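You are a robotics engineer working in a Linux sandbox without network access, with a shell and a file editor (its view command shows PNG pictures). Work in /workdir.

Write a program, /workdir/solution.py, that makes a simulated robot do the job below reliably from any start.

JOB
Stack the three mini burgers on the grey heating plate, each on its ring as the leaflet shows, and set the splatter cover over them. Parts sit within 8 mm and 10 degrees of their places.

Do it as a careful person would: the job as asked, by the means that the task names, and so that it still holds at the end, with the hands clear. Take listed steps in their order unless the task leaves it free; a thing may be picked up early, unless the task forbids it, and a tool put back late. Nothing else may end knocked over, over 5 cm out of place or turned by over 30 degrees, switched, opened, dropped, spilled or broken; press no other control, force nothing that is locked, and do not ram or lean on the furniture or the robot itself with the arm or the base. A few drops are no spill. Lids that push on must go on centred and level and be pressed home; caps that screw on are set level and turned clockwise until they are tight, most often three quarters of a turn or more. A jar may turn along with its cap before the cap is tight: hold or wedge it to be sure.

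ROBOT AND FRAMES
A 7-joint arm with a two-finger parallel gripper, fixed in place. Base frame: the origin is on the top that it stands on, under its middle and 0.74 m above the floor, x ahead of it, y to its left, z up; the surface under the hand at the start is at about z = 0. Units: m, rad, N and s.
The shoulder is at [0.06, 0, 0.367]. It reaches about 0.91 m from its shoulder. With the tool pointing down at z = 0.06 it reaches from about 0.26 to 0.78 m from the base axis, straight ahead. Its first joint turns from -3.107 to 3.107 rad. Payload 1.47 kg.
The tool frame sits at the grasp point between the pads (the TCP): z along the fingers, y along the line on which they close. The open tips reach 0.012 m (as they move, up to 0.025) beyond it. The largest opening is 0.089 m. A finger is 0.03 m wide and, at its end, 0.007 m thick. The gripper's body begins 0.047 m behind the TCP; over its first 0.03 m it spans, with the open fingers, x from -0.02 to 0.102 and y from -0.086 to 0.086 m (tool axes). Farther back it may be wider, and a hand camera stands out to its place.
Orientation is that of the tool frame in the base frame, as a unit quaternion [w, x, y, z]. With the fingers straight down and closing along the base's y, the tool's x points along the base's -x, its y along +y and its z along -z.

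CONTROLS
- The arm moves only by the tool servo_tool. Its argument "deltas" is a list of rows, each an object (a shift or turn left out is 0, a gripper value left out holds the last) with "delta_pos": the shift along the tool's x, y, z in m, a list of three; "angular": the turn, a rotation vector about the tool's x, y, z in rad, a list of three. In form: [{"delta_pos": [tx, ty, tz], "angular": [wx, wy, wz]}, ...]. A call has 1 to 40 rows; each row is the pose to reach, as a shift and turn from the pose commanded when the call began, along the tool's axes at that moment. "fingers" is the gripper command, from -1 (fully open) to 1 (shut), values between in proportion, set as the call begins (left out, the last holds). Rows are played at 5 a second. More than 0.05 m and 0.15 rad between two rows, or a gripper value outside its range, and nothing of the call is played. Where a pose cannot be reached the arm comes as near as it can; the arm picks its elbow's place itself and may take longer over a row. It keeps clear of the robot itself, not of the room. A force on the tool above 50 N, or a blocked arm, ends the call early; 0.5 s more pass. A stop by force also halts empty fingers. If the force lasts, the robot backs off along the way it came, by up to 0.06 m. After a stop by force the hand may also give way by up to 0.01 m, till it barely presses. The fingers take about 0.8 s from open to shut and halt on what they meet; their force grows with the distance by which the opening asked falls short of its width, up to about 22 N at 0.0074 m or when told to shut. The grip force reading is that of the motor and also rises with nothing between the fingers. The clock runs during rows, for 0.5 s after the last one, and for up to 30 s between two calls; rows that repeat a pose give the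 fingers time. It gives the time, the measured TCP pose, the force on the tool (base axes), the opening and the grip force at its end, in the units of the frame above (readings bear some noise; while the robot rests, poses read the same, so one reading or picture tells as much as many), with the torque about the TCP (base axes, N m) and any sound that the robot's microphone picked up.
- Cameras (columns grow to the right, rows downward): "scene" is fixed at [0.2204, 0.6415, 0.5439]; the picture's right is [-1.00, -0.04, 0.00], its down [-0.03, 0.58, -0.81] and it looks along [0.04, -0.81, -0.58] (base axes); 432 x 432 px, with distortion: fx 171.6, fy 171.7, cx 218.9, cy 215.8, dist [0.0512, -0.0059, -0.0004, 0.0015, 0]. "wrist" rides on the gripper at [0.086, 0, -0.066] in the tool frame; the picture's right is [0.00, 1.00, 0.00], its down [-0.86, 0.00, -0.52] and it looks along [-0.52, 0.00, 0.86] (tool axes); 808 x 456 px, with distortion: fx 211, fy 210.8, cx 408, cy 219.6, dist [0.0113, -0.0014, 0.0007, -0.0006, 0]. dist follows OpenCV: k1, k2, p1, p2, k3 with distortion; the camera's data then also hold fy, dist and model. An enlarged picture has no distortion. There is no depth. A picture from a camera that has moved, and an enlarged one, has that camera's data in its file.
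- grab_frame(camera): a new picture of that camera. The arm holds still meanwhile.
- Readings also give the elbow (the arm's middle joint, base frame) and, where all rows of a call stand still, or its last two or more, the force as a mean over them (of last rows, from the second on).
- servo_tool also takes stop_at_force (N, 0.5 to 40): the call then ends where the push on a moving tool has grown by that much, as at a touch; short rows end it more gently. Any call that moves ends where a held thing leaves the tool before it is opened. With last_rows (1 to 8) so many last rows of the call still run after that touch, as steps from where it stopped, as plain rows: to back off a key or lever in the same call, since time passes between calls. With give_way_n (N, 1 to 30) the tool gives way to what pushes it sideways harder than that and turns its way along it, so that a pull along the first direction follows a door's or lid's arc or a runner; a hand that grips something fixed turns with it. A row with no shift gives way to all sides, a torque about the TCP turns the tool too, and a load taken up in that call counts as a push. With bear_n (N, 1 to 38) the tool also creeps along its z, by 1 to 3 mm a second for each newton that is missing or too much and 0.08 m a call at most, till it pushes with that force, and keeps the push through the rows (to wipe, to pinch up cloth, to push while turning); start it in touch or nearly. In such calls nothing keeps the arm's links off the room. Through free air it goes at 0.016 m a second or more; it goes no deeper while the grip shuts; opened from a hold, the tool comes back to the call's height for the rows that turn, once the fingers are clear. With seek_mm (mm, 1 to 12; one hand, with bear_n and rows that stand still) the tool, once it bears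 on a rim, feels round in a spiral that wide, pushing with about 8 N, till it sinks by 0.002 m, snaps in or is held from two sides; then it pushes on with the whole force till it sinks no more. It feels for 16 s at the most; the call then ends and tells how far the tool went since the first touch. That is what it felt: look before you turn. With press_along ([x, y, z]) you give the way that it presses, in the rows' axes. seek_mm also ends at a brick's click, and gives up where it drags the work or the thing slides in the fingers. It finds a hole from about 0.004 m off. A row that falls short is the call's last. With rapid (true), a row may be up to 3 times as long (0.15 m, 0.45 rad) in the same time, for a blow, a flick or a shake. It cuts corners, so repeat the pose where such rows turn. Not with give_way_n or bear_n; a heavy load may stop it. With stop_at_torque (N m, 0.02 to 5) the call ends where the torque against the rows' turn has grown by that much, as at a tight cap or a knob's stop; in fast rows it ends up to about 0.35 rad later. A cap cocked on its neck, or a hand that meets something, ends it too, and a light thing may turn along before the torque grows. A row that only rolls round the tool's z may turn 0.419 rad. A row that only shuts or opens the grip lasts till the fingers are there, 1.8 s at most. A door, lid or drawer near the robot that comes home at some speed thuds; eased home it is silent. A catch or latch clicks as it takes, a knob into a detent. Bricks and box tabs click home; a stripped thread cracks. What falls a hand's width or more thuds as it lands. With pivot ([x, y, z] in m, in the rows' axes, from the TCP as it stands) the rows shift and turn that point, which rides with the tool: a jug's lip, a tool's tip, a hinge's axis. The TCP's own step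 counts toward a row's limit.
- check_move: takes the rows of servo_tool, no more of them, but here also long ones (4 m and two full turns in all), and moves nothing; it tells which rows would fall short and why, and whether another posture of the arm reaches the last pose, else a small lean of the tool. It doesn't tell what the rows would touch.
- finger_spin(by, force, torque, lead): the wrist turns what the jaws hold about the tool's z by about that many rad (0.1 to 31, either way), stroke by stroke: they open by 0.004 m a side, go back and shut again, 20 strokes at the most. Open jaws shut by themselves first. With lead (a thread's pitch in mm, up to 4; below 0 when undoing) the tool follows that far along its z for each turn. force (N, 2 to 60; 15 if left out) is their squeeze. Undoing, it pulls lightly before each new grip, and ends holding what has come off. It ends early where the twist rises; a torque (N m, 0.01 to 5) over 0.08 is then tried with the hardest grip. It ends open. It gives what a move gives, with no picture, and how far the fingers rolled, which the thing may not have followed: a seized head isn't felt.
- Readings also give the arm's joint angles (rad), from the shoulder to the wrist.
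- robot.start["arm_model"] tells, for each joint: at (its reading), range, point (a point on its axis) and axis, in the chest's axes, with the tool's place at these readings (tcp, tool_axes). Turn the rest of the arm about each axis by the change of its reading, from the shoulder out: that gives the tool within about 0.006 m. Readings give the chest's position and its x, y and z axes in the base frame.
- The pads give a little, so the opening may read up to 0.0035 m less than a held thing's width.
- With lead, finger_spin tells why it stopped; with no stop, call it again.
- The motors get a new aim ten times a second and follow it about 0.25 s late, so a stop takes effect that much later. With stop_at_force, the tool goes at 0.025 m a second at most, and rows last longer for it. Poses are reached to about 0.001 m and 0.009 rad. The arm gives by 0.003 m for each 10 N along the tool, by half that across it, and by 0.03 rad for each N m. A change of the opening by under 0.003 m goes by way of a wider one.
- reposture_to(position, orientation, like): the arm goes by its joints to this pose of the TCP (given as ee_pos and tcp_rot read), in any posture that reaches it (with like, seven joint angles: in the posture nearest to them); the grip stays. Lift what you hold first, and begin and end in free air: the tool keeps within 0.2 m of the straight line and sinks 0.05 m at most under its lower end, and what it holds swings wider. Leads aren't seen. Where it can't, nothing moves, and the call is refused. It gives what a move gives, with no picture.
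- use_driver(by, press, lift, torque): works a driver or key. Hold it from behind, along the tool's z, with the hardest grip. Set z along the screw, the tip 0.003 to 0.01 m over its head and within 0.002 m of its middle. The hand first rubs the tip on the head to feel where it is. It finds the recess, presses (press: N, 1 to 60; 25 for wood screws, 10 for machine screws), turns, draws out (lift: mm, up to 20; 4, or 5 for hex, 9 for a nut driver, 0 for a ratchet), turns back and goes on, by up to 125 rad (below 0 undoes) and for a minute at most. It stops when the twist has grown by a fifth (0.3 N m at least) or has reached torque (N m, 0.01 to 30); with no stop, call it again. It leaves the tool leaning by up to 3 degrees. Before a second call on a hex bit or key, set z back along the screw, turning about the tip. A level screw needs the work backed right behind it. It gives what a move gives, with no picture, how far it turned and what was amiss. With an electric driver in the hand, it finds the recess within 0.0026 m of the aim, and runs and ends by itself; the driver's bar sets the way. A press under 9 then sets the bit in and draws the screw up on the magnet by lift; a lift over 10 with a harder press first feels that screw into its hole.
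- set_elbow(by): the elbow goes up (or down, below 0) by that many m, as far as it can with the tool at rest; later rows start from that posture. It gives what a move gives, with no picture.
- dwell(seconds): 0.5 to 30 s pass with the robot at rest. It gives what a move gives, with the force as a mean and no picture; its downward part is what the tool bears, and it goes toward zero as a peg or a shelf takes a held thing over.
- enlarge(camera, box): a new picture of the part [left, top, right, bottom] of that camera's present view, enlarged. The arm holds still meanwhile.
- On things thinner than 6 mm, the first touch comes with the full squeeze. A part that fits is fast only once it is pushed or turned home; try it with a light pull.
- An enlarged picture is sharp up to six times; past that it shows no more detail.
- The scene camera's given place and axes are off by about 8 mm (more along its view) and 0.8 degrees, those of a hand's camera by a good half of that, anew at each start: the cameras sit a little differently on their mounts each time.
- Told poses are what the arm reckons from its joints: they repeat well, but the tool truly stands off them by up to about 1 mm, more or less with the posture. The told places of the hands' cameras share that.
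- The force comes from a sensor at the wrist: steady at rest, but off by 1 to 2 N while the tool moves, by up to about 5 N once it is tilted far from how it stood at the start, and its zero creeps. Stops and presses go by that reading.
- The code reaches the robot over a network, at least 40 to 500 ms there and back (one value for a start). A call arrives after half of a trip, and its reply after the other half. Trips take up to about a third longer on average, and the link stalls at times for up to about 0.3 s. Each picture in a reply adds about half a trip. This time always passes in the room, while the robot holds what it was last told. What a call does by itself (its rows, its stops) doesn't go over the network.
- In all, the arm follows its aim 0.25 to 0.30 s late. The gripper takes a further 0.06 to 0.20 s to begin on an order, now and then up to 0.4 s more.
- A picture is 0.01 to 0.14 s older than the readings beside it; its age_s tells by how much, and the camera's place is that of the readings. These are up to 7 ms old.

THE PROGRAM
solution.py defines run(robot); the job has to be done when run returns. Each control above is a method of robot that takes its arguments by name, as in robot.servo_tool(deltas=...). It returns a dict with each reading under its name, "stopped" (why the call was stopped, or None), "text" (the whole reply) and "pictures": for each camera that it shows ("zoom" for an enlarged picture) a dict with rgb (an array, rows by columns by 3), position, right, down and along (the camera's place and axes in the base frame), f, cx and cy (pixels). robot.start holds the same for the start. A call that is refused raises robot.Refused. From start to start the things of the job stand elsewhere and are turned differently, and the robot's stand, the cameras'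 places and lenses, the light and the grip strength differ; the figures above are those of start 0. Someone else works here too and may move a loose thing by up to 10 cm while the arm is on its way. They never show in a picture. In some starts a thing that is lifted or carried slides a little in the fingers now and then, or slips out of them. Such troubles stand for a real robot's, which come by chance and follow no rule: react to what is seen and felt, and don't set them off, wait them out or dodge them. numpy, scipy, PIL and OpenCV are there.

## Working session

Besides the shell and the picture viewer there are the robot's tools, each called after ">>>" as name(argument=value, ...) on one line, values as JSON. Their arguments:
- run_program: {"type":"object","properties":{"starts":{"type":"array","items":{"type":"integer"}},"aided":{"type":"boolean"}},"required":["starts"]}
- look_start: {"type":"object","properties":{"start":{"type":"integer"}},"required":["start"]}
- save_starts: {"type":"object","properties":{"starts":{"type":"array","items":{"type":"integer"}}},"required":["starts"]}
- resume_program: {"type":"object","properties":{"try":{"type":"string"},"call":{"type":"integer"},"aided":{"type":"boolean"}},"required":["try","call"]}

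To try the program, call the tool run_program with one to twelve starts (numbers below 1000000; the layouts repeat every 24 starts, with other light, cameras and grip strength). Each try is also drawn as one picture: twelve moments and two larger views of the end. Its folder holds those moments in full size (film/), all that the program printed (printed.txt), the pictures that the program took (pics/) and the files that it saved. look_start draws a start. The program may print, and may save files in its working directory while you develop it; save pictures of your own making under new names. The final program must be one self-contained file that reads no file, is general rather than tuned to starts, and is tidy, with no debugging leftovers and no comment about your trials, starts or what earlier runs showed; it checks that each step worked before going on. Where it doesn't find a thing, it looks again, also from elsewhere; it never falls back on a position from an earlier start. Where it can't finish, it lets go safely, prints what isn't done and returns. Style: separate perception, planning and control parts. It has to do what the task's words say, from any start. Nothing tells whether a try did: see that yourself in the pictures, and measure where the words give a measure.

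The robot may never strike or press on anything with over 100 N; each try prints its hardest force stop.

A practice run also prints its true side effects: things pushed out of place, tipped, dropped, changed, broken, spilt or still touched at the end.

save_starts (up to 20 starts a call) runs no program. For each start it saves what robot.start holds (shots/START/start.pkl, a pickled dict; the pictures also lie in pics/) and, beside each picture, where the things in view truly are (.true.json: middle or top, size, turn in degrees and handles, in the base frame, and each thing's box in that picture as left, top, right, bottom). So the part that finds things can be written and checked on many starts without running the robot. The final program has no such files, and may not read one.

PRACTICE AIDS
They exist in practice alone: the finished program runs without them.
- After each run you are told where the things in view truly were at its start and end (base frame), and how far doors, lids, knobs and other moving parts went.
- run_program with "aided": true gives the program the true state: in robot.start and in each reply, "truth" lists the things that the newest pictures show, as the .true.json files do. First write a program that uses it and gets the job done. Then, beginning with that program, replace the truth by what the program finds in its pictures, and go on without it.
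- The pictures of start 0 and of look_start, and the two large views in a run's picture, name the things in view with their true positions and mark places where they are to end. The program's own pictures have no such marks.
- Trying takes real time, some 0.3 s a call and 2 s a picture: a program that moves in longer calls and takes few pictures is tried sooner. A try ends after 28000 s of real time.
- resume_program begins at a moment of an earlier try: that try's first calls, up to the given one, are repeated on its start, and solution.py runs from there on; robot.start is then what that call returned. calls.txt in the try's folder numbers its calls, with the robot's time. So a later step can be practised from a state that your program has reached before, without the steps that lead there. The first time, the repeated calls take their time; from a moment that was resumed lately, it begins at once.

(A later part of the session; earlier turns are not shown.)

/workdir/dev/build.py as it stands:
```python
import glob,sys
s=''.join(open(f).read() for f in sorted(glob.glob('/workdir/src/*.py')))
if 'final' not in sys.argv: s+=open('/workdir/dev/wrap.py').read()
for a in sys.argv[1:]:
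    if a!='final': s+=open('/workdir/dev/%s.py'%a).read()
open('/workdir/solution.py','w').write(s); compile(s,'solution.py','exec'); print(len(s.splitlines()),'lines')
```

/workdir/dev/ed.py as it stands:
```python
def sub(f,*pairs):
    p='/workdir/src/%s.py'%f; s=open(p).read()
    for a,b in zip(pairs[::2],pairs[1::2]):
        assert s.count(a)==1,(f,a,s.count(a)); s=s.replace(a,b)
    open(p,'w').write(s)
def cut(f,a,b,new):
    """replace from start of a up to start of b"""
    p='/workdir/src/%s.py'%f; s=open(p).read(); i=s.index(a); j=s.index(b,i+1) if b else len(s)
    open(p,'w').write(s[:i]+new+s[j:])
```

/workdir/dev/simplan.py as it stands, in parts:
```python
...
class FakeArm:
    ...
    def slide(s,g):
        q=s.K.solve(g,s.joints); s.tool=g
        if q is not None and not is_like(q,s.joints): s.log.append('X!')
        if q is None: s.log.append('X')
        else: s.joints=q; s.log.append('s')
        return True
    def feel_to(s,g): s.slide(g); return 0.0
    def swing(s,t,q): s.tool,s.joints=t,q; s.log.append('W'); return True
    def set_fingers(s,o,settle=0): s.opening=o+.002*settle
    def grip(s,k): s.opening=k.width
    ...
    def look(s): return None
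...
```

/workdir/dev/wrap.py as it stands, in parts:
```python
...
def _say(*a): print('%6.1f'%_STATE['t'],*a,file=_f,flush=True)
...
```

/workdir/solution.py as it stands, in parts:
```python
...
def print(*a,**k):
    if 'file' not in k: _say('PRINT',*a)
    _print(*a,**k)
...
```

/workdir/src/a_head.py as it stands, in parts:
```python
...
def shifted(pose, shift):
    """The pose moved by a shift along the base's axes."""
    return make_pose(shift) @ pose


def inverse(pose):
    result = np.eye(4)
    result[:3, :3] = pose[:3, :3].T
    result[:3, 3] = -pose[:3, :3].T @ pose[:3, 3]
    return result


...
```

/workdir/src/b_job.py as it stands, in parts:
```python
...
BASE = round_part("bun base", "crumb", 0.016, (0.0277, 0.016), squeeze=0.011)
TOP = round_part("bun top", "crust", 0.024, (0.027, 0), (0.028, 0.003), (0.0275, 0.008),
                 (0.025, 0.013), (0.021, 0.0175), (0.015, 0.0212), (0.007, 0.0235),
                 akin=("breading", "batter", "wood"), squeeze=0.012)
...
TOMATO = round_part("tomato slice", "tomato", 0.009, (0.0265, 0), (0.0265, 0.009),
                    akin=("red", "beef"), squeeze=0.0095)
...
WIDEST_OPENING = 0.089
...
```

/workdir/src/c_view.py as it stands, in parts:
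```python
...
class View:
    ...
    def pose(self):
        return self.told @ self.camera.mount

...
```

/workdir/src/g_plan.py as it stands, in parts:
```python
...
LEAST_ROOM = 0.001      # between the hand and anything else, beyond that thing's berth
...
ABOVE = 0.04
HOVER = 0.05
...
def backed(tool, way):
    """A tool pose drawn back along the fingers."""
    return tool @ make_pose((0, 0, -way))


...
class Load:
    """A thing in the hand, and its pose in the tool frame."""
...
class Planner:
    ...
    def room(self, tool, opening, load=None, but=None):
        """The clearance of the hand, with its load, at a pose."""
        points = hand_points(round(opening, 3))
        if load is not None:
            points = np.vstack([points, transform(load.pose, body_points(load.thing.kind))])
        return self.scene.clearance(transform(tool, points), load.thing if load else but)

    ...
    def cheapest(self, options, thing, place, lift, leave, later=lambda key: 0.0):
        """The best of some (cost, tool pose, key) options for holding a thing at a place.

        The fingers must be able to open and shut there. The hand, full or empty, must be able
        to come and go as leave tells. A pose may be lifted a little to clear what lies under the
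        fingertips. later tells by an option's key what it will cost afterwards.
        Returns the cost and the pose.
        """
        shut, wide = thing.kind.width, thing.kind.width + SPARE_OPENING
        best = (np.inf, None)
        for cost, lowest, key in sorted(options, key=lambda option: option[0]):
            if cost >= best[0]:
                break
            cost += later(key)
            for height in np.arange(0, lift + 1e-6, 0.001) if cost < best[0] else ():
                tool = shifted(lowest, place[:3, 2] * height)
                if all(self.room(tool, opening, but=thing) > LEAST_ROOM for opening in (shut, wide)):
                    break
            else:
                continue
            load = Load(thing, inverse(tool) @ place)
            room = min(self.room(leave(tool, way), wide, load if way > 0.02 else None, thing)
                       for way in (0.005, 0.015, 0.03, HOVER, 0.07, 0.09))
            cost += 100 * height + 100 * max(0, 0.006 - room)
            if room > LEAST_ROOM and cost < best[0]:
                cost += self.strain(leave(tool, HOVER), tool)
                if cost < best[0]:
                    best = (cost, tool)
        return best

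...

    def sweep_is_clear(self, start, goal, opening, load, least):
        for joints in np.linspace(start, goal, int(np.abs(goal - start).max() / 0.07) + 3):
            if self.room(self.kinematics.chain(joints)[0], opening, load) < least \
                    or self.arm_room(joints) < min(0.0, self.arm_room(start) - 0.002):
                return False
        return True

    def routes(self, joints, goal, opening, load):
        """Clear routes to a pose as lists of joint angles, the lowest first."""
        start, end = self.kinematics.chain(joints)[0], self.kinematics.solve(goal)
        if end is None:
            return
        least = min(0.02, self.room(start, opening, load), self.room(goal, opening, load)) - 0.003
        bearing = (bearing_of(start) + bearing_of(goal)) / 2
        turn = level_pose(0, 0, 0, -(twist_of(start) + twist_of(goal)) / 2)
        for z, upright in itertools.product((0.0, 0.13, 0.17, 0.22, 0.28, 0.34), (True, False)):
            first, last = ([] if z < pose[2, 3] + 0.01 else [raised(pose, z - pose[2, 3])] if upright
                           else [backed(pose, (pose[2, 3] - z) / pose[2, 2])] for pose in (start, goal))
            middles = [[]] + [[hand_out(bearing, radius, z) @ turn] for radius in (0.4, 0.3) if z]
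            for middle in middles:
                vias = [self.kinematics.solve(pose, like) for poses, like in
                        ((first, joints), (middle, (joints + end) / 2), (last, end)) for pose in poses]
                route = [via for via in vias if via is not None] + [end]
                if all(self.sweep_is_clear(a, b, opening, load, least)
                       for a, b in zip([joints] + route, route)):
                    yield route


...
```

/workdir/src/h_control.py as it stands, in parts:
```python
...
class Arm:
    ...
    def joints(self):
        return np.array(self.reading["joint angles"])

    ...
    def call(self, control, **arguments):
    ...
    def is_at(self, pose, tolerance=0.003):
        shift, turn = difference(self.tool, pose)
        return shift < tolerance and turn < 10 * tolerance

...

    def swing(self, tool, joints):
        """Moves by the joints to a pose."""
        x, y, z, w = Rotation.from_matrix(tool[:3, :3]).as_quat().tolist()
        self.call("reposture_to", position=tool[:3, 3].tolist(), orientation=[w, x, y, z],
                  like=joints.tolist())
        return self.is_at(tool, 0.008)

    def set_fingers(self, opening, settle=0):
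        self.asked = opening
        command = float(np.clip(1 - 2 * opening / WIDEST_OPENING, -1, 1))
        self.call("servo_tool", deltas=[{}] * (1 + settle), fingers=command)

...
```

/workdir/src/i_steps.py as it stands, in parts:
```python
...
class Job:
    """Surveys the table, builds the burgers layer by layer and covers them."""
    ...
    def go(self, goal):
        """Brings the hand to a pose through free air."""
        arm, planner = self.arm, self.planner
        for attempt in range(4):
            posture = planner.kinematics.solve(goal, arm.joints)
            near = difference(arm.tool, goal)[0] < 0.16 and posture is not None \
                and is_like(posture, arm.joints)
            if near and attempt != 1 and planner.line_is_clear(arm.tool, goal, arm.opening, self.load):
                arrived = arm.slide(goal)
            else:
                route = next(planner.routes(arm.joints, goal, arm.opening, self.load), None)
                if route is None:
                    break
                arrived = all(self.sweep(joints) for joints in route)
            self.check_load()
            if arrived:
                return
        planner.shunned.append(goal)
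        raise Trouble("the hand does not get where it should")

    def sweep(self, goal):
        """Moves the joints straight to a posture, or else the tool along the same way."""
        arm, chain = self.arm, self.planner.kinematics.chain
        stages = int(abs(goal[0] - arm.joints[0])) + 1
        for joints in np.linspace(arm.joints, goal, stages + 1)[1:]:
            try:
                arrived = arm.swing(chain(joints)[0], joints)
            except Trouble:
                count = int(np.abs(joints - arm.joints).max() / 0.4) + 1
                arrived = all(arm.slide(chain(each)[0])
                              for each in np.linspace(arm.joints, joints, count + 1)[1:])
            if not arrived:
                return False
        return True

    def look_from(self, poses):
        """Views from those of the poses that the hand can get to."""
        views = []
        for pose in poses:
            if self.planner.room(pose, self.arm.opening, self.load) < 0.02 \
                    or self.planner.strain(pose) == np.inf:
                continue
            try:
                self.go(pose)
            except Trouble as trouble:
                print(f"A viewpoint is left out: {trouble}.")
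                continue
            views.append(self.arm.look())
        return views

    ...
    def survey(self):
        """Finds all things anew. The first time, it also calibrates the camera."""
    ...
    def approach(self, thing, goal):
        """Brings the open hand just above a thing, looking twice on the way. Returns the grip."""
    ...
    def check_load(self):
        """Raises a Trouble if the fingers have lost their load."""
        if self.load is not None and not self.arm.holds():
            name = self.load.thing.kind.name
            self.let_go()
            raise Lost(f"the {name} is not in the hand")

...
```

```bash
cd /workdir && cat > /tmp/e5.py <<'EOF'
exec(open('/workdir/dev/ed.py').read())
sub('i_steps','''        for attempt in range(4):
            posture''','''        for attempt in range(5):
            posture''',
'''                arrived = all(self.sweep(joints) for joints in route)
''','''                arrived = self.travel(route)
''')
cut('i_steps','    def sweep(self, goal):','    def look_from(self, poses):','''    def travel(self, route):
        """Moves the joints straight from posture to posture. Tells whether the hand got there.

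        Once the arm refuses that, or strays from the postures, the tool slides along the rest
        of the same way, as no other is known to be clear.
        """
        arm, chain = self.arm, self.planner.kinematics.chain
        postures = [arm.joints]
        for goal in route:
            postures += list(np.linspace(postures[-1], goal, int(abs(goal[0] - postures[-1][0])) + 2)[1:])
        by_joints = True
        for start, goal in zip(postures, postures[1:]):
            by_joints = by_joints and np.abs(arm.joints - start)[3:].max() < 0.5 \\
                and arm.swing(chain(goal)[0], goal)
            if not by_joints:
                count = int(np.abs(goal - start).max() / 0.3) + 2
                if not all(arm.slide(chain(joints)[0]) for joints in np.linspace(start, goal, count)[1:]):
                    return False
            if not arm.is_at(chain(goal)[0], 0.008):
                return False
            self.check_load()
        return True

''')
cut('h_control','    def swing(self, tool, joints):','    def set_fingers(','''    def swing(self, tool, joints):
        """Moves by the joints to a pose. Tells whether the arm took the order."""
        x, y, z, w = Rotation.from_matrix(tool[:3, :3]).as_quat().tolist()
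        try:
            self.call("reposture_to", position=tool[:3, 3].tolist(), orientation=[w, x, y, z],
                      like=joints.tolist())
        except Trouble:
            return False
        return True

''')
cut('g_plan','''            for height in np.arange(0, lift + 1e-6, 0.001) if cost < best[0] else ():''','''            load = Load(thing, inverse(tool) @ place)''','''            height = 0.0
            while height <= lift and cost < best[0]:
                tool = shifted(lowest, place[:3, 2] * height)
                lack = least - min(self.room(tool, opening, but=thing) for opening in (shut, wide))
                if lack < 0:
                    break
                height += max(lack + 0.0001, 0.0007)
            else:
                continue
''')
sub('g_plan','''        best = (np.inf, None)
        for cost, lowest, key in''','''        least = min(LEAST_ROOM, thing.kind.height / 8)
        best = (np.inf, None)
        for cost, lowest, key in''',
'''            if room > LEAST_ROOM and cost < best[0]:''','''            if room > least and cost < best[0]:''')
EOF
python /tmp/e5.py; grep -n "chain(" src/i_steps.py; awk '$1>100 && $1<135' runs/019_start56/dev.txt | grep -v -E "adopted" | cut -c1-150 | head -14; awk '$1>350 && $1<400' runs/019_start56/dev.txt | cut -c1-150 | head -5;  awk '$1>380 && $1<560' runs/019_start59/dev.txt | cut -c1-150 | grep -v SURVEY | head -34
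```

```text
59:                and arm.swing(chain(goal)[0], goal)
62:                if not all(arm.slide(chain(joints)[0]) for joints in np.linspace(start, goal, count)[1:]):
64:            if not arm.is_at(chain(goal)[0], 0.008):
 100.7 #58 find bun base 1 True at [0.2223 0.1378 0.0179] tilt 0 ERR [ 0.3  0.8 -0.1] true tilt 0 sup 1.00 sight 1.00
 107.3 #61 find bun base 1 True at [0.2225 0.1381 0.0177] tilt 0 ERR [ 0.5  1.1 -0.3] true tilt 0 sup 0.98 sight 1.00
 107.3 #61 find bun base 2 True at [0.2223 0.1379 0.0175] tilt 0 ERR [ 0.3  0.9 -0.5] true tilt 0 sup 1.00 sight 1.00
 107.3 grip twist 0.08 lean -0.00 in hand [-0.  -0.  24.2]
 114.1 squeeze 0.0444 0.044 0.0
 115.4 let go twist 0.08 [ 0.76  0.42  0.13  2.64  2.59 -0.11 -2.5 ] [0.0, 0.0, -0.2]
 115.4 PRINT Trouble: the bun base is not in the hand.
 115.4 MOVE bun base [0.223 0.138 0.01 ] -> [ 0.3113 -0.2051  0.006 ]
 121.0 #67 find bun base 1 True at [0.2638 0.1687 0.0178] tilt 0 ERR [-0.2  0.7 -0.2] true tilt 0 sup 1.00 sight 1.00
 124.6 #70 find bun base 1 True at [0.2656 0.1681 0.0177] tilt 0 ERR [ 1.6  0.1 -0.3] true tilt 0 sup 1.00 sight 1.00
 124.6 #70 find bun base 2 True at [0.2647 0.1684 0.0174] tilt 0 ERR [ 0.7  0.4 -0.6] true tilt 0 sup 0.80 sight 1.00
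 124.6 grip twist -0.16 lean -0.00 in hand [ 0.   0.  24.2]
 131.1 squeeze 0.0444 0.0468 4.8
 351.2 squeeze 0.0463 0.0484 5.5
 354.9 #219 STOP reposture_to the held thing left the tool; the commanded pose is now the measured one None [-0.4, 0.2, -1.2]
 356.2 let go twist -0.67 [-0.82  0.27 -0.06  2.36  0.01  0.5   0.67] [0.0, -0.1, 0.2]
 356.2 PRINT Trouble: the cheddar square is not in the hand.
 356.2 #220 next_move raised sups []
 382.6 #227 STOP reposture_to the held thing left the tool; the commanded pose is now the measured one None [-0.9, 0.4, 0.0]
 384.0 let go twist -0.16 [ 0.58  0.12 -0.17  2.6  -0.72  0.11  0.81] [-0.4, 0.0, 0.3]
 384.0 PRINT Trouble: the cheddar square is not in the hand.
 384.0 MOVE cheddar square [0.453 0.2   0.08 ] -> [0.2281 0.123  0.034 ]
 387.3 #230 find cheddar square 1 True at [0.471  0.1877 0.0818] tilt 0 ERR [-0.  -0.3  1.8] true tilt 0 yawerr 0.5 sup 0.84 sight 1.00
 391.5 #233 find cheddar square 1 True at [0.4713 0.1881 0.0817] tilt 0 ERR [0.3 0.1 1.7] true tilt 0 yawerr 0.9 sup 0.78 sight 1.00
 391.5 #233 find cheddar square 2 True at [0.471  0.1879 0.0815] tilt 0 ERR [ 0.  -0.1  1.5] true tilt 0 yawerr 0.7 sup 0.82 sight 1.00
 391.5 #233 approach raised sups []
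 391.5 PRINT Trouble: there is no way to grip the cheddar square.
 425.1 MOVE cheddar square [0.472 0.187 0.08 ] -> [0.2279 0.1232 0.034 ]
 436.6 #255 find cheddar square 1 True at [0.471  0.1874 0.0818] tilt 0 ERR [-0.  -0.6  1.8] true tilt 0 yawerr 0.3 sup 0.80 sight 1.00
 441.2 #258 find cheddar square 1 True at [0.4712 0.1881 0.0817] tilt 0 ERR [0.2 0.1 1.7] true tilt 0 yawerr 0.7 sup 0.78 sight 1.00
 441.2 #258 find cheddar square 2 True at [0.471  0.1878 0.0815] tilt 0 ERR [ 0.  -0.2  1.5] true tilt 0 yawerr 0.5 sup 0.84 sight 1.00
 441.2 #258 approach raised sups []
 441.2 PRINT Trouble: there is no way to grip the cheddar square.
 475.6 MOVE cheddar square [0.471 0.188 0.08 ] -> [0.2279 0.1232 0.034 ]
 486.3 #281 find cheddar square 1 True at [0.4708 0.1873 0.0818] tilt 0 ERR [-0.2 -0.7  1.8] true tilt 0 yawerr 0.2 sup 0.81 sight 1.00
 490.8 #284 find cheddar square 1 True at [0.4715 0.1881 0.0817] tilt 0 ERR [0.5 0.1 1.7] true tilt 0 yawerr 0.8 sup 0.77 sight 1.00
 490.8 #284 find cheddar square 2 True at [0.4713 0.1879 0.0815] tilt 0 ERR [ 0.3 -0.1  1.5] true tilt 0 yawerr 0.6 sup 0.78 sight 1.00
 490.8 #284 approach raised sups []
 490.8 PRINT Trouble: there is no way to grip the cheddar square.
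 525.9 MOVE cheddar square [0.471 0.188 0.08 ] -> [0.228  0.1232 0.034 ]
 537.5 #307 find cheddar square 1 True at [0.4713 0.1873 0.0818] tilt 0 ERR [ 0.3 -0.7  1.8] true tilt 0 yawerr 0.1 sup 0.81 sight 1.00
 542.0 #310 find cheddar square 1 True at [0.4716 0.1882 0.0817] tilt 0 ERR [0.6 0.2 1.7] true tilt 0 yawerr 0.7 sup 0.80 sight 1.00
 542.0 #310 find cheddar square 2 True at [0.4713 0.1878 0.0815] tilt 0 ERR [ 0.3 -0.2  1.5] true tilt 0 yawerr 0.5 sup 0.77 sight 1.00
 542.0 grip twist -0.14 lean -0.15 in hand [ 0.6  0.  26.3]
 550.1 squeeze 0.0463 0.0484 5.2
 553.5 #316 held [ 0.2  0.  26.8] w 0.0484 g 4.6 at [0.2272 0.123  0.0852] tilt 1 ERR [ 0.2 -0.   0.2] true tilt 0 yawerr -0.1 sup 0.94 sight 0.53
 553.5 place False patty [-0.1 -0.5] turn 0.000 sup 0.91 sight 0.84
 559.2 let go twist 0.19 [ 0.53  0.1   0.08  2.98 -0.21  0.23 -0.01] [0.4, -0.4, 0.5]
```

```bash
cd /workdir && cat > /tmp/e6.py <<'EOF'
exec(open('/workdir/dev/ed.py').read())
cut('i_steps','    def travel(self, route):','    def look_from(self, poses):','''    def travel(self, route):
        """Moves the joints straight from posture to posture. Tells whether the hand got there.

        Where the arm refuses that, or has strayed into a posture from which it is not safe,
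        the tool slides along the way that was planned.
        """
        arm, planner, chain = self.arm, self.planner, self.planner.kinematics.chain
        postures = [arm.joints]
        for goal in route:
            stages = int(abs(goal[0] - postures[-1][0])) + 1
            postures += list(np.linspace(postures[-1], goal, stages + 1)[1:])
        for start, goal in zip(postures, postures[1:]):
            tool = chain(goal)[0]
            least = planner.least_room(arm.tool, tool, arm.opening, self.load)
            if not (planner.sweep_is_clear(arm.joints, goal, arm.opening, self.load, least)
                    and arm.swing(tool, goal)):
                way = np.linspace(start, goal, int(np.abs(goal - start).max() / 0.3) + 2)[1:]
                all(arm.slide(chain(joints)[0]) for joints in way)
            self.check_load()
            if not arm.is_at(tool, 0.008):
                return False
        return True

''')
sub('g_plan','''        least = min(0.02, self.room(start, opening, load), self.room(goal, opening, load)) - 0.003
''','''        least = self.least_room(start, goal, opening, load)
''','''    def sweep_is_clear(self''','''    def least_room(self, start, goal, opening, load):
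        """The clearance that a sweep has to keep: a safe one, or nearly that at its ends."""
        return min(0.02, self.room(start, opening, load), self.room(goal, opening, load)) - 0.003

    def sweep_is_clear(self''')
sub('i_steps','''                all(arm.slide(chain(joints)[0]) for joints in way)
''','''                if not all(arm.slide(chain(joints)[0]) for joints in way):
                    return False
''')
EOF
python /tmp/e6.py; cat > dev/exp_soft.py <<'EOF'

def _work(self):
    a=self.arm; self.survey(); sc=self.scene
    seed=int(abs(a.camera.mount[0,3])*1e7)
    soft=[p for k in (TOMATO,TOP,BASE) for p in sc.loose if p.kind is k]
    def fingers(o,rows):
        a.asked=o; a.call('servo_tool',deltas=rows,fingers=float(1-2*o/WIDEST_OPENING))
        return '%.1f/%.1f%s'%(a.opening*1e3,a.reading['grip_force'],'L' if a.reading['stopped'] else '')
    for n,t in enumerate(soft):
        S=(seed+n)%4; k=t.kind
        try: g=self.approach(t,None); self.go(backed(g,ABOVE)); a.feel_to(g)
        except Trouble as e: _say(e); continue
        deep=k.width-k.squeeze; light=k.width-(0.0066 if k is TOMATO else 0.0072)
        asks=[[deep],np.linspace(k.width,deep,4)[1:],[light],np.linspace(k.width,light,3)[1:]][S]
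        for rep in range(12):
            out=[]
            for ask in asks: out.append(fingers(ask,[{}]*(3 if ask==asks[-1] else 1)))
            for z in (.012,.0125,0):
                a.slide(backed(g,z)); out.append('%.1f/%.1f%s'%(a.opening*1e3,a.reading['grip_force'],'L' if a.reading['stopped'] else ''))
                if z==.012: a.call('dwell',seconds=1); out.append('%.1f/%.1f'%(a.opening*1e3,a.reading['grip_force']))
            fingers(k.width+.016,[{}])
            _say('SQ',S,k.name.replace(' ','_'),n,rep,'ask %.1f'%(asks[-1]*1e3),' '.join(out))
            if any('L' in o for o in out): break
        a.slide(backed(g,HOVER)); a.look()
Job.work=_work; Job.report=lambda s: None
EOF
python dev/build.py exp_soft
```

```text
1977 lines
```

>>> run_program(starts=[50,59,73,75,76,77,79,85], aided=true)

```text
start 50: the program ran to its end; ended at 224 s after 160 calls; force stops 0; side effects: none; picture: runs/020_start50/film.png
truly, at the start (base frame, m): heating plate middle [0.236, -0.125, 0.007], turned -90.0 degrees; mini bun base middle [0.295, 0.051, 0.018], turned 162.0 degrees; mini patty middle [0.29, -0.584, 0.016], turned 87.0 degrees; cheddar square middle [0.452, -0.551, 0.02], turned -86.0 degrees; tomato slice middle [0.088, -0.269, 0.005], turned -18.0 degrees; mini bun top middle [0.22, 0.216, 0.022], turned 162.0 degrees; mini bun base middle [0.425, 0.056, 0.008], turned 67.0 degrees; mini patty middle [0.302, -0.418, 0.016], turned -79.0 degrees; cheddar square middle [0.445, -0.463, 0.02], turned -86.0 degrees; mini patty middle [0.235, -0.131, 0.012], turned 122.0 degrees; mini bun top middle [0.434, 0.155, 0.012], turned -151.0 degrees; mini bun base middle [0.49, 0.308, 0.008], turned -157.0 degrees; chicken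 fillet middle [0.258, -0.235, 0.014], turned 90.0 degrees; onion ring middle [0.064, -0.483, 0.006], turned -86.0 degrees; cheddar square middle [0.439, -0.375, 0.02], turned -86.0 degrees; mini bun top middle [0.213, 0.348, 0.018], turned 76.0 degrees
truly, at the end (base frame, m): heating plate middle [0.237, -0.129, 0.007], turned -90.0 degrees; mini bun base middle [0.294, 0.049, 0.015], turned 166.0 degrees; mini patty middle [0.29, -0.584, 0.016], turned 87.0 degrees; cheddar square middle [0.452, -0.551, 0.02], turned -86.0 degrees; tomato slice middle [0.09, -0.269, 0.004], turned -21.0 degrees; mini bun top middle [0.219, 0.216, 0.022], turned 166.0 degrees; mini bun base middle [0.425, 0.057, 0.008], turned 71.0 degrees; mini patty middle [0.302, -0.418, 0.016], turned -79.0 degrees; cheddar square middle [0.445, -0.463, 0.02], turned -86.0 degrees; mini patty middle [0.236, -0.135, 0.012], turned 121.0 degrees; mini bun top middle [0.435, 0.155, 0.012], turned -149.0 degrees; mini bun base middle [0.492, 0.309, 0.008], turned -161.0 degrees; chicken fillet middle [0.257, -0.239, 0.014], turned 89.0 degrees; onion ring middle [0.064, -0.483, 0.006], turned -86.0 degrees; cheddar square middle [0.439, -0.375, 0.02], turned -86.0 degrees; mini bun top middle [0.213, 0.349, 0.018], turned 74.0 degrees

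start 59: the program ran to its end; ended at 328 s after 217 calls; force stops 0; side effects: mb crown2 broken; picture: runs/020_start59/film.png
truly, at the start (base frame, m): heating plate middle [0.291, 0.065, 0.007], turned -43.0 degrees; mini bun base middle [0.165, 0.224, 0.018], turned 130.0 degrees; mini patty middle [0.339, -0.009, 0.012], turned 44.0 degrees; cheddar square middle [0.687, -0.102, 0.02], turned -45.0 degrees; tomato slice middle [0.783, 0.01, 0.005], turned 85.0 degrees; mini bun top middle [0.286, 0.354, 0.012], turned 9.0 degrees; mini bun base middle [0.005, 0.249, 0.018], turned 5.0 degrees; mini patty middle [0.676, -0.261, 0.006], turned -104.0 degrees; cheddar square middle [0.625, -0.039, 0.02], turned -45.0 degrees; mini patty middle [0.282, 0.068, 0.012], turned -61.0 degrees; mini bun top middle [0.07, 0.569, 0.012], turned -154.0 degrees; mini bun base middle [-0.046, 0.46, 0.008], turned -4.0 degrees; chicken fillet middle [0.287, -0.112, 0.008], turned 54.0 degrees; onion ring middle [0.45, -0.298, 0.006], turned 112.0 degrees; cheddar square middle [0.563, 0.023, 0.02], turned -45.0 degrees; mini bun top middle [0.214, 0.434, 0.012], turned 110.0 degrees
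truly, at the end (base frame, m): heating plate middle [0.291, 0.065, 0.007], turned -43.0 degrees; mini bun base middle [0.164, 0.225, 0.018], turned 130.0 degrees; mini patty middle [0.339, -0.009, 0.012], turned 44.0 degrees; cheddar square middle [0.687, -0.102, 0.02], turned -45.0 degrees; tomato slice middle [0.782, 0.011, 0.005], turned 87.0 degrees; mini bun top middle [0.287, 0.354, 0.012], turned 8.0 degrees; mini bun base middle [0.005, 0.248, 0.018], turned 5.0 degrees; mini patty middle [0.676, -0.261, 0.006], turned -104.0 degrees; cheddar square middle [0.625, -0.039, 0.02], turned -45.0 degrees; mini patty middle [0.282, 0.068, 0.012], turned -61.0 degrees; mini bun top middle [0.071, 0.568, 0.012], turned -158.0 degrees; mini bun base middle [-0.047, 0.462, 0.008], turned -2.0 degrees; chicken fillet middle [0.287, -0.112, 0.008], turned 54.0 degrees; onion ring middle [0.45, -0.298, 0.006], turned 112.0 degrees; cheddar square middle [0.563, 0.023, 0.02], turned -45.0 degrees; mini bun top middle [0.214, 0.434, 0.012], turned 112.0 degrees

start 73: the program ran to its end; ended at 591 s after 476 calls; force stops 0; side effects: mb heel2 broken; picture: runs/020_start73/film.png
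truly, at the start (base frame, m): heating plate middle [0.273, -0.2, 0.007], turned -90.0 degrees; mini bun base middle [0.311, 0.203, 0.018], turned 98.0 degrees; mini patty middle [0.59, -0.572, 0.006], turned -68.0 degrees; cheddar square middle [0.414, -0.608, 0.02], turned -90.0 degrees; tomato slice middle [0.301, -0.557, 0.015], turned -101.0 degrees; mini bun top middle [0.344, -0.001, 0.022], turned 135.0 degrees; mini bun base middle [0.475, 0.008, 0.008], turned -3.0 degrees; mini patty middle [0.245, -0.474, 0.016], turned -170.0 degrees; cheddar square middle [0.414, -0.52, 0.02], turned -90.0 degrees; mini patty middle [0.344, -0.738, 0.006], turned -101.0 degrees; mini bun top middle [0.44, 0.097, 0.012], turned -157.0 degrees; mini bun base middle [0.327, 0.336, 0.008], turned 24.0 degrees; chicken fillet middle [0.282, -0.197, 0.014], turned 6.0 degrees; onion ring middle [0.217, -0.391, 0.016], turned 173.0 degrees; cheddar square middle [0.414, -0.432, 0.02], turned -90.0 degrees; mini bun top middle [0.417, 0.197, 0.019], turned 22.0 degrees
truly, at the end (base frame, m): heating plate middle [0.273, -0.2, 0.007], turned -90.0 degrees; mini bun base middle [0.311, 0.203, 0.018], turned 101.0 degrees; mini patty middle [0.59, -0.572, 0.006], turned -68.0 degrees; cheddar square middle [0.414, -0.608, 0.02], turned -90.0 degrees; tomato slice middle [0.301, -0.557, 0.015], turned -99.0 degrees; mini bun top middle [0.342, -0.002, 0.022], turned 135.0 degrees; mini bun base middle [0.474, 0.009, 0.008], turned -5.0 degrees; mini patty middle [0.245, -0.474, 0.016], turned -170.0 degrees; cheddar square middle [0.414, -0.52, 0.02], turned -90.0 degrees; mini patty middle [0.344, -0.738, 0.006], turned -101.0 degrees; mini bun top middle [0.44, 0.098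, 0.012], turned -156.0 degrees; mini bun base middle [0.327, 0.336, 0.008], turned 25.0 degrees; chicken fillet middle [0.282, -0.197, 0.014], turned 6.0 degrees; onion ring middle [0.217, -0.391, 0.016], turned 173.0 degrees; cheddar square middle [0.414, -0.432, 0.02], turned -90.0 degrees; mini bun top middle [0.421, 0.198, 0.018], turned 18.0 degrees

start 75: the program ran to its end; ended at 589 s after 451 calls; force stops 0; side effects: none; picture: runs/020_start75/film.png
truly, at the start (base frame, m): heating plate middle [0.275, 0.061, 0.007], turned -94.0 degrees; mini bun base middle [0.234, 0.286, 0.018], turned -90.0 degrees; mini patty middle [0.442, -0.446, 0.006], turned 70.0 degrees; cheddar square middle [0.414, -0.358, 0.02], turned -90.0 degrees; tomato slice middle [0.531, -0.373, 0.005], turned 64.0 degrees; mini bun top middle [0.467, 0.299, 0.012], turned -132.0 degrees; mini bun base middle [0.557, 0.425, 0.008], turned -82.0 degrees; mini patty middle [0.061, -0.27, 0.006], turned -156.0 degrees; cheddar square middle [0.414, -0.27, 0.02], turned -90.0 degrees; mini patty middle [0.191, -0.182, 0.014], turned 128.0 degrees; mini bun top middle [0.266, 0.061, 0.018], turned -79.0 degrees; mini bun base middle [0.241, 0.572, 0.008], turned 127.0 degrees; chicken fillet middle [0.55, -0.166, 0.008], turned -124.0 degrees; onion ring middle [0.316, -0.299, 0.016], turned 39.0 degrees; cheddar square middle [0.414, -0.182, 0.02], turned -90.0 degrees; mini bun top middle [0.362, 0.585, 0.012], turned 21.0 degrees
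truly, at the end (base frame, m): heating plate middle [0.275, 0.061, 0.007], turned -94.0 degrees; mini bun base middle [0.234, 0.284, 0.018], turned -89.0 degrees; mini patty middle [0.442, -0.446, 0.006], turned 70.0 degrees; cheddar square middle [0.414, -0.358, 0.02], turned -90.0 degrees; tomato slice middle [0.531, -0.373, 0.005], turned 59.0 degrees; mini bun top middle [0.466, 0.298, 0.012], turned -134.0 degrees; mini bun base middle [0.559, 0.426, 0.008], turned -79.0 degrees; mini patty middle [0.061, -0.27, 0.006], turned -156.0 degrees; cheddar square middle [0.414, -0.27, 0.02], turned -90.0 degrees; mini patty middle [0.191, -0.182, 0.014], turned 128.0 degrees; mini bun top middle [0.264, 0.06, 0.018], turned -75.0 degrees; chicken fillet middle [0.55, -0.166, 0.008], turned -124.0 degrees; onion ring middle [0.316, -0.299, 0.016], turned 39.0 degrees; cheddar square middle [0.414, -0.182, 0.02], turned -90.0 degrees; mini bun top middle [0.362, 0.584, 0.012], turned 16.0 degrees; splatter cover middle [0.438, 0.074, 0.051], turned -102.0 degrees

start 76: the program ran to its end; ended at 649 s after 546 calls; force stops 0; side effects: none; picture: runs/020_start76/film.png
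truly, at the start (base frame, m): heating plate middle [0.289, -0.061, 0.007], turned -89.0 degrees; mini bun base middle [0.52, 0.214, 0.008], turned 59.0 degrees; mini patty middle [0.127, -0.238, 0.006], turned -171.0 degrees; cheddar square middle [0.414, -0.458, 0.02], turned -90.0 degrees; tomato slice middle [0.247, -0.501, 0.015], turned -96.0 degrees; mini bun top middle [0.428, 0.128, 0.012], turned -1.0 degrees; mini bun base middle [0.211, 0.452, 0.008], turned 77.0 degrees; mini patty middle [0.268, -0.042, 0.012], turned -62.0 degrees; cheddar square middle [0.414, -0.37, 0.02], turned -90.0 degrees; mini patty middle [0.353, -0.575, 0.006], turned 116.0 degrees; mini bun top middle [0.137, 0.298, 0.022], turned 133.0 degrees; mini bun base middle [0.351, 0.141, 0.008], turned -176.0 degrees; chicken fillet middle [0.491, -0.341, 0.008], turned -25.0 degrees; onion ring middle [0.208, -0.418, 0.016], turned -38.0 degrees; cheddar square middle [0.414, -0.282, 0.02], turned -90.0 degrees; mini bun top middle [0.295, 0.41, 0.02], turned 121.0 degrees
truly, at the end (base frame, m): heating plate middle [0.289, -0.061, 0.007], turned -89.0 degrees; mini bun base middle [0.521, 0.214, 0.008], turned 59.0 degrees; cheddar square middle [0.414, -0.458, 0.02], turned -90.0 degrees; mini bun top middle [0.429, 0.13, 0.012], turned -2.0 degrees; mini bun base middle [0.211, 0.453, 0.008], turned 79.0 degrees; mini patty middle [0.268, -0.042, 0.012], turned -62.0 degrees; cheddar square middle [0.414, -0.37, 0.02], turned -90.0 degrees; mini bun top middle [0.137, 0.296, 0.022], turned 120.0 degrees; mini bun base middle [0.349, 0.141, 0.008], turned -178.0 degrees; chicken fillet middle [0.491, -0.341, 0.008], turned -25.0 degrees; cheddar square middle [0.414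, -0.282, 0.02], turned -90.0 degrees; mini bun top middle [0.294, 0.41, 0.02], turned 115.0 degrees; splatter cover middle [0.458, -0.075, 0.051], turned 76.0 degrees; bun board middle [0.183, 0.288, 0.005], turned -102.0 degrees

start 77: the program ran to its end; ended at 521 s after 310 calls; force stops 0; side effects: none; picture: runs/020_start77/film.png
truly, at the start (base frame, m): heating plate middle [0.276, -0.246, 0.007], turned -95.0 degrees; mini bun base middle [0.234, 0.028, 0.018], turned -13.0 degrees; mini patty middle [0.125, -0.608, 0.006], turned -173.0 degrees; cheddar square middle [0.414, -0.658, 0.02], turned -90.0 degrees; tomato slice middle [0.089, -0.514, 0.005], turned -165.0 degrees; mini bun top middle [0.3, -0.186, 0.018], turned 73.0 degrees; mini bun base middle [0.424, 0.219, 0.018], turned 163.0 degrees; mini patty middle [0.332, -0.572, 0.016], turned -123.0 degrees; cheddar square middle [0.414, -0.57, 0.02], turned -90.0 degrees; mini patty middle [0.318, -0.677, 0.016], turned -167.0 degrees; mini bun top middle [0.401, 0.076, 0.022], turned -99.0 degrees; mini bun base middle [0.473, -0.014, 0.008], turned 38.0 degrees; chicken fillet middle [0.244, -0.332, 0.016], turned -5.0 degrees; onion ring middle [0.519, -0.532, 0.006], turned -139.0 degrees; cheddar square middle [0.414, -0.482, 0.02], turned -90.0 degrees; mini bun top middle [0.346, 0.254, 0.018], turned 23.0 degrees
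truly, at the end (base frame, m): heating plate middle [0.276, -0.246, 0.007], turned -95.0 degrees; mini bun base middle [0.233, 0.027, 0.018], turned -12.0 degrees; cheddar square middle [0.414, -0.658, 0.02], turned -90.0 degrees; mini bun top middle [0.3, -0.187, 0.018], turned 75.0 degrees; mini bun base middle [0.434, 0.223, 0.016], turned 157.0 degrees; mini patty middle [0.332, -0.572, 0.016], turned -123.0 degrees; cheddar square middle [0.414, -0.57, 0.02], turned -90.0 degrees; mini patty middle [0.318, -0.677, 0.016], turned -167.0 degrees; mini bun top middle [0.401, 0.075, 0.022], turned -99.0 degrees; mini bun base middle [0.474, -0.013, 0.008], turned 38.0 degrees; chicken fillet middle [0.245, -0.332, 0.015], turned -5.0 degrees; onion ring middle [0.519, -0.532, 0.006], turned -139.0 degrees; cheddar square middle [0.414, -0.482, 0.02], turned -90.0 degrees; mini bun top middle [0.347, 0.255, 0.017], turned 27.0 degrees; splatter cover middle [0.451, -0.217, 0.051], turned -90.0 degrees; bun board middle [0.319, 0.099, 0.005], turned -100.0 degrees

start 79: the program ran to its end; ended at 735 s after 444 calls; force stops 0; side effects: none; picture: runs/020_start79/film.png
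truly, at the start (base frame, m): heating plate middle [0.328, 0.113, 0.007], turned 146.0 degrees; mini bun base middle [0.306, 0.254, 0.008], turned 30.0 degrees; mini patty middle [0.681, -0.298, 0.006], turned -67.0 degrees; cheddar square middle [0.687, -0.102, 0.02], turned -45.0 degrees; tomato slice middle [0.752, 0.017, 0.005], turned -56.0 degrees; mini bun top middle [0.297, 0.417, 0.012], turned 134.0 degrees; mini bun base middle [0.028, 0.313, 0.018], turned -44.0 degrees; mini patty middle [0.569, -0.276, 0.016], turned -48.0 degrees; cheddar square middle [0.625, -0.039, 0.02], turned -45.0 degrees; mini patty middle [0.276, -0.009, 0.006], turned 8.0 degrees; mini bun top middle [0.29, 0.151, 0.018], turned 135.0 degrees; mini bun base middle [-0.042, 0.465, 0.008], turned 36.0 degrees; chicken fillet middle [0.391, -0.07, 0.015], turned 148.0 degrees; onion ring middle [0.601, -0.191, 0.016], turned 38.0 degrees; cheddar square middle [0.563, 0.023, 0.02], turned -45.0 degrees; mini bun top middle [0.19, 0.464, 0.012], turned -139.0 degrees
truly, at the end (base frame, m): heating plate middle [0.328, 0.113, 0.007], turned 146.0 degrees; mini bun base middle [0.306, 0.254, 0.008], turned 34.0 degrees; mini patty middle [0.681, -0.298, 0.006], turned -67.0 degrees; cheddar square middle [0.687, -0.102, 0.02], turned -45.0 degrees; tomato slice middle [0.751, 0.019, 0.005], turned -56.0 degrees; mini bun top middle [0.297, 0.416, 0.012], turned 135.0 degrees; mini bun base middle [0.028, 0.312, 0.018], turned -44.0 degrees; mini patty middle [0.569, -0.276, 0.016], turned -48.0 degrees; cheddar square middle [0.625, -0.039, 0.02], turned -45.0 degrees; mini patty middle [0.276, -0.009, 0.006], turned 8.0 degrees; mini bun top middle [0.29, 0.151, 0.018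], turned 135.0 degrees; mini bun base middle [-0.042, 0.468, 0.008], turned 35.0 degrees; chicken fillet middle [0.391, -0.07, 0.015], turned 148.0 degrees; onion ring middle [0.601, -0.191, 0.016], turned 38.0 degrees; cheddar square middle [0.563, 0.023, 0.02], turned -45.0 degrees; mini bun top middle [0.19, 0.462, 0.012], turned -144.0 degrees

start 85: the program ran to its end; ended at 679 s after 451 calls; force stops 0; side effects: mb crown1 broken; picture: runs/020_start85/film.png
truly, at the start (base frame, m): heating plate middle [0.273, -0.05, 0.007], turned -90.0 degrees; mini bun base middle [0.387, 0.031, 0.008], turned 92.0 degrees; mini patty middle [0.119, -0.435, 0.006], turned 106.0 degrees; cheddar square middle [0.414, -0.458, 0.02], turned -90.0 degrees; tomato slice middle [0.327, -0.293, 0.015], turned -64.0 degrees; mini bun top middle [0.251, 0.215, 0.022], turned 48.0 degrees; mini bun base middle [0.157, 0.386, 0.018], turned 20.0 degrees; mini patty middle [0.129, -0.275, 0.006], turned 81.0 degrees; cheddar square middle [0.414, -0.37, 0.02], turned -90.0 degrees; mini patty middle [0.564, -0.266, 0.006], turned -4.0 degrees; mini bun top middle [0.5, 0.24, 0.012], turned -15.0 degrees; mini bun base middle [0.159, 0.195, 0.018], turned -77.0 degrees; chicken fillet middle [0.153, -0.18, 0.008], turned 29.0 degrees; onion ring middle [0.408, -0.167, 0.006], turned -81.0 degrees; cheddar square middle [0.414, -0.282, 0.02], turned -90.0 degrees; mini bun top middle [0.292, 0.421, 0.018], turned -121.0 degrees
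truly, at the end (base frame, m): heating plate middle [0.273, -0.05, 0.007], turned -90.0 degrees; mini bun base middle [0.387, 0.031, 0.008], turned 93.0 degrees; mini patty middle [0.119, -0.435, 0.006], turned 106.0 degrees; cheddar square middle [0.414, -0.458, 0.02], turned -90.0 degrees; tomato slice middle [0.325, -0.293, 0.015], turned -64.0 degrees; mini bun top middle [0.252, 0.216, 0.022], turned 54.0 degrees; mini bun base middle [0.157, 0.387, 0.018], turned 19.0 degrees; mini patty middle [0.129, -0.275, 0.006], turned 81.0 degrees; cheddar square middle [0.414, -0.37, 0.02], turned -90.0 degrees; mini patty middle [0.564, -0.266, 0.006], turned -4.0 degrees; mini bun top middle [0.499, 0.24, 0.012], turned -14.0 degrees; mini bun base middle [0.155, 0.192, 0.018], turned -79.0 degrees; chicken fillet middle [0.153, -0.18, 0.008], turned 29.0 degrees; onion ring middle [0.408, -0.167, 0.006], turned -81.0 degrees; cheddar square middle [0.414, -0.282, 0.02], turned -90.0 degrees; mini bun top middle [0.292, 0.421, 0.018], turned -117.0 degrees
```

```bash
cd /workdir; cat > dev/softstat.py <<'EOF'
import glob,re,sys,collections
rows=collections.defaultdict(list)
for d in sorted(sum((glob.glob('/workdir/runs/%s*'%a) for a in sys.argv[1:]),[])):
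    for l in open(d+'/dev.txt'):
        w=l.split()
        if len(w)>2 and w[1]=='SQ': rows[(w[2],w[3],d.split('start')[1],w[4])].append(w[8:])
for k,v in sorted(rows.items()):
    odd=[r for r in v if any('L' in x for x in r) or any(float(x.split('/')[1].rstrip('L'))>7.5 for x in r) or any(float(x.split('/')[1].rstrip('L'))<1 for x in r[-5:])]
    print(*k,'n',len(v),'odd',len(odd),'|',' '.join((odd or v)[0]))
EOF
python dev/softstat.py 020
```

```text
0 bun_base 50 6 n 3 odd 1 | 45.1/0.7L 44.7/0.2 44.7/0.3 44.7/0.2 45.1/0.4
0 bun_base 59 4 n 12 odd 0 | 46.3/5.4 46.3/5.6 46.3/4.6 46.3/4.5 46.3/4.5
0 bun_base 73 5 n 12 odd 0 | 46.3/4.9 46.3/4.4 46.3/5.0 46.3/4.6 46.3/4.0
0 bun_base 76 5 n 12 odd 0 | 47.1/4.1 47.1/4.1 47.1/3.6 47.1/4.1 47.1/3.3
0 bun_base 79 5 n 12 odd 0 | 46.9/5.6 46.9/5.0 46.9/4.5 46.9/4.6 46.9/4.5
0 bun_base 85 5 n 12 odd 0 | 46.4/4.9 46.1/4.7 46.1/4.9 46.1/4.5 46.1/4.4
0 bun_top 50 2 n 1 odd 1 | 42.0/0.0 47.7/6.4L 44.7/3.5 44.7/3.3 44.7/3.2
0 bun_top 73 1 n 12 odd 0 | 46.1/4.2 46.1/4.2 46.1/3.9 46.1/4.1 46.1/3.9
0 bun_top 75 3 n 12 odd 0 | 46.1/5.1 46.1/5.3 46.1/4.7 46.1/4.7 46.1/5.4
0 bun_top 76 1 n 12 odd 0 | 46.4/5.2 46.4/5.5 46.4/5.4 46.4/5.4 46.4/5.2
0 bun_top 77 3 n 12 odd 0 | 45.9/4.6 45.9/3.7 45.9/4.0 45.9/3.8 45.9/3.7
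0 bun_top 79 1 n 12 odd 0 | 46.5/5.1 46.5/5.3 46.5/5.2 46.5/5.4 46.5/5.4
0 bun_top 85 1 n 12 odd 0 | 46.4/5.3 46.4/5.1 46.4/5.1 46.4/5.2 46.4/5.6
0 tomato_slice 59 0 n 1 odd 1 | 46.0/6.9L 44.5/3.3 44.5/3.7 44.5/3.9 44.5/4.3
1 bun_base 59 5 n 1 odd 1 | 52.5/1.3 45.5/18.2 47.3/6.8L 46.0/4.0 46.0/3.5 46.0/4.0 46.0/4.0
1 bun_base 73 6 n 7 odd 1 | 52.8/1.4 49.2/3.2 48.0/7.4L 46.1/2.1 46.1/1.9 46.1/2.0 46.1/2.6
1 bun_base 75 4 n 12 odd 1 | 48.1/14.3 49.6/2.6 46.7/4.3 46.7/4.6 46.7/4.2 46.7/4.4 46.7/4.8
1 bun_base 76 6 n 12 odd 0 | 52.4/1.1 49.6/2.9 47.1/4.4 47.1/4.3 47.1/3.9 47.1/4.1 47.1/4.2
1 bun_base 77 4 n 9 odd 1 | 51.9/1.1 51.9/9.6L 46.5/4.4 45.9/4.0 45.9/4.0 45.9/4.0 45.9/4.1
1 bun_base 79 6 n 12 odd 0 | 53.1/1.2 49.2/3.5 46.5/5.5 46.5/4.7 46.5/5.3 46.5/4.9 46.5/5.1
1 bun_base 85 6 n 12 odd 2 | 46.4/10.6 49.3/2.8 46.4/5.0 46.1/4.6 46.1/5.6 46.1/5.5 46.4/5.3
1 bun_top 50 3 n 1 odd 1 | 52.5/1.4 49.6/2.6L 46.0/2.9L 44.7/3.9 44.7/3.6 44.7/2.8 44.7/3.9
1 bun_top 59 1 n 1 odd 1 | 51.5/2.1 46.3/16.6 43.9/8.1 44.7/0.5L 44.7/0.5 44.7/0.6 44.5/2.3
1 bun_top 73 2 n 12 odd 0 | 52.3/1.6 48.7/3.3 45.6/5.1 45.6/4.8 45.6/5.1 45.6/4.6 46.1/5.6
1 bun_top 76 2 n 7 odd 1 | 54.0/4.0L 49.2/3.3 46.0/4.9 46.0/4.5 45.6/4.1 45.6/4.3 46.0/5.0
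1 bun_top 79 2 n 2 odd 1 | 52.1/1.3L 48.5/3.3 45.2/4.8 45.2/4.5 45.2/4.4 45.2/4.8 45.2/4.9
1 bun_top 85 2 n 8 odd 1 | 49.9/17.0 48.6/2.7 44.8/7.3 44.5/0.9L 44.5/0.9 44.2/0.5 46.1/4.9
1 tomato_slice 75 0 n 12 odd 0 | 50.5/1.3 47.3/2.7 45.2/4.2 45.2/4.0 45.2/4.1 45.2/3.7 44.7/4.0
1 tomato_slice 77 0 n 1 odd 1 | 50.4/0.9 50.7/11.3L 44.4/4.2 44.1/4.7 44.1/4.3 44.1/4.2 48.0/3.5L
2 bun_base 50 4 n 1 odd 1 | 50.4/3.8L 51.2/6.2L 51.2/0.0 46.8/16.6 51.2/7.1L
2 bun_base 59 6 n 1 odd 1 | 50.7/6.1L 49.7/2.2 49.7/2.3 49.7/2.2 49.7/2.7
2 bun_base 75 5 n 1 odd 1 | 47.3/19.6 49.9/2.4L 49.3/1.4 49.3/1.6 49.3/2.1
2 bun_base 77 5 n 1 odd 1 | 50.1/4.0L 49.2/1.5 49.2/1.2 49.2/2.0 49.2/1.3
2 bun_top 59 2 n 3 odd 1 | 49.7/2.7 49.7/1.9 49.7/2.4 49.7/2.2 49.7/2.2L
2 bun_top 73 3 n 1 odd 1 | 49.7/2.6 49.7/2.2 49.7/2.1 49.7/2.4 49.7/2.3L
2 bun_top 75 1 n 6 odd 1 | 49.9/2.6L 49.6/1.6 49.6/1.4 49.6/1.3 49.6/1.9
2 bun_top 76 3 n 12 odd 0 | 50.0/2.5 50.0/2.2 50.0/1.9 50.0/2.1 50.0/2.6
2 bun_top 77 1 n 1 odd 1 | 49.5/1.4 49.5/2.5 48.9/0.1 48.9/0.1L 50.7/5.6
2 bun_top 79 3 n 6 odd 2 | 62.0/0.1 49.5/1.6 49.5/1.5 49.5/1.4 49.5/1.5
2 bun_top 85 3 n 6 odd 1 | 51.2/7.4L 49.6/2.0 49.6/2.8 49.6/2.4 49.6/2.7
2 tomato_slice 50 0 n 3 odd 1 | 48.3/4.0L 46.4/0.0L 46.4/0.0 46.4/0.0 46.4/2.2
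3 bun_base 50 5 n 1 odd 1 | 52.1/1.9 50.4/1.4L 61.5/0.1 48.7/2.4 48.7/2.8 49.1/3.5
3 bun_base 73 4 n 8 odd 1 | 52.3/0.8L 49.7/2.1 49.7/2.7 49.7/2.5 49.7/2.6 49.7/2.1
3 bun_base 75 6 n 5 odd 1 | 52.8/1.5 49.9/3.7L 49.3/2.2 49.3/2.0 49.3/2.1 49.3/2.0L
3 bun_base 76 4 n 12 odd 0 | 53.2/2.2 49.6/2.9 49.6/2.3 49.6/2.0 49.6/2.4 49.6/2.6
3 bun_base 77 6 n 5 odd 1 | 52.5/2.2L 49.2/2.5 49.2/2.7 49.2/1.9 49.2/2.1 48.9/1.9
3 bun_base 79 4 n 3 odd 1 | 52.8/1.3 49.2/3.2 50.2/3.0L 49.5/2.2 49.2/1.2 49.2/2.9
3 bun_base 85 4 n 2 odd 1 | 51.8/1.6 49.3/2.7 49.3/2.4 49.3/2.6 49.3/2.3 49.3/1.9L
3 bun_top 50 1 n 1 odd 1 | 52.5/1.3 50.0/2.0L 49.1/0.7 49.1/0.7 48.7/0.1 49.1/6.8
3 bun_top 59 3 n 1 odd 1 | 52.8/0.7 49.9/3.8L 49.7/2.1 49.7/1.8 49.7/2.2 49.7/2.7
3 bun_top 75 2 n 3 odd 1 | 52.5/0.7L 49.3/2.1 49.3/2.2 49.3/1.5 49.3/1.9 49.3/1.8L
3 bun_top 77 2 n 2 odd 1 | 52.8/0.7L 49.5/2.6 49.5/1.9 49.5/1.9 49.5/1.7 49.5/2.5
3 tomato_slice 73 0 n 4 odd 1 | 50.4/1.1 47.3/1.9 47.3/2.2 47.3/2.5 47.3/1.6 47.3/2.2L
3 tomato_slice 76 0 n 1 odd 1 | 50.3/1.2 47.1/2.5L 47.1/2.2 47.1/2.1 47.1/2.2 47.1/2.3
3 tomato_slice 79 0 n 6 odd 3 | 44.6/10.0 47.2/1.4 47.2/1.8 47.2/2.4 47.2/2.0 47.2/2.3
3 tomato_slice 85 0 n 1 odd 1 | 49.9/1.3L 47.4/2.2 47.4/2.3 47.4/2.2 47.4/2.2 47.4/2.5
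```

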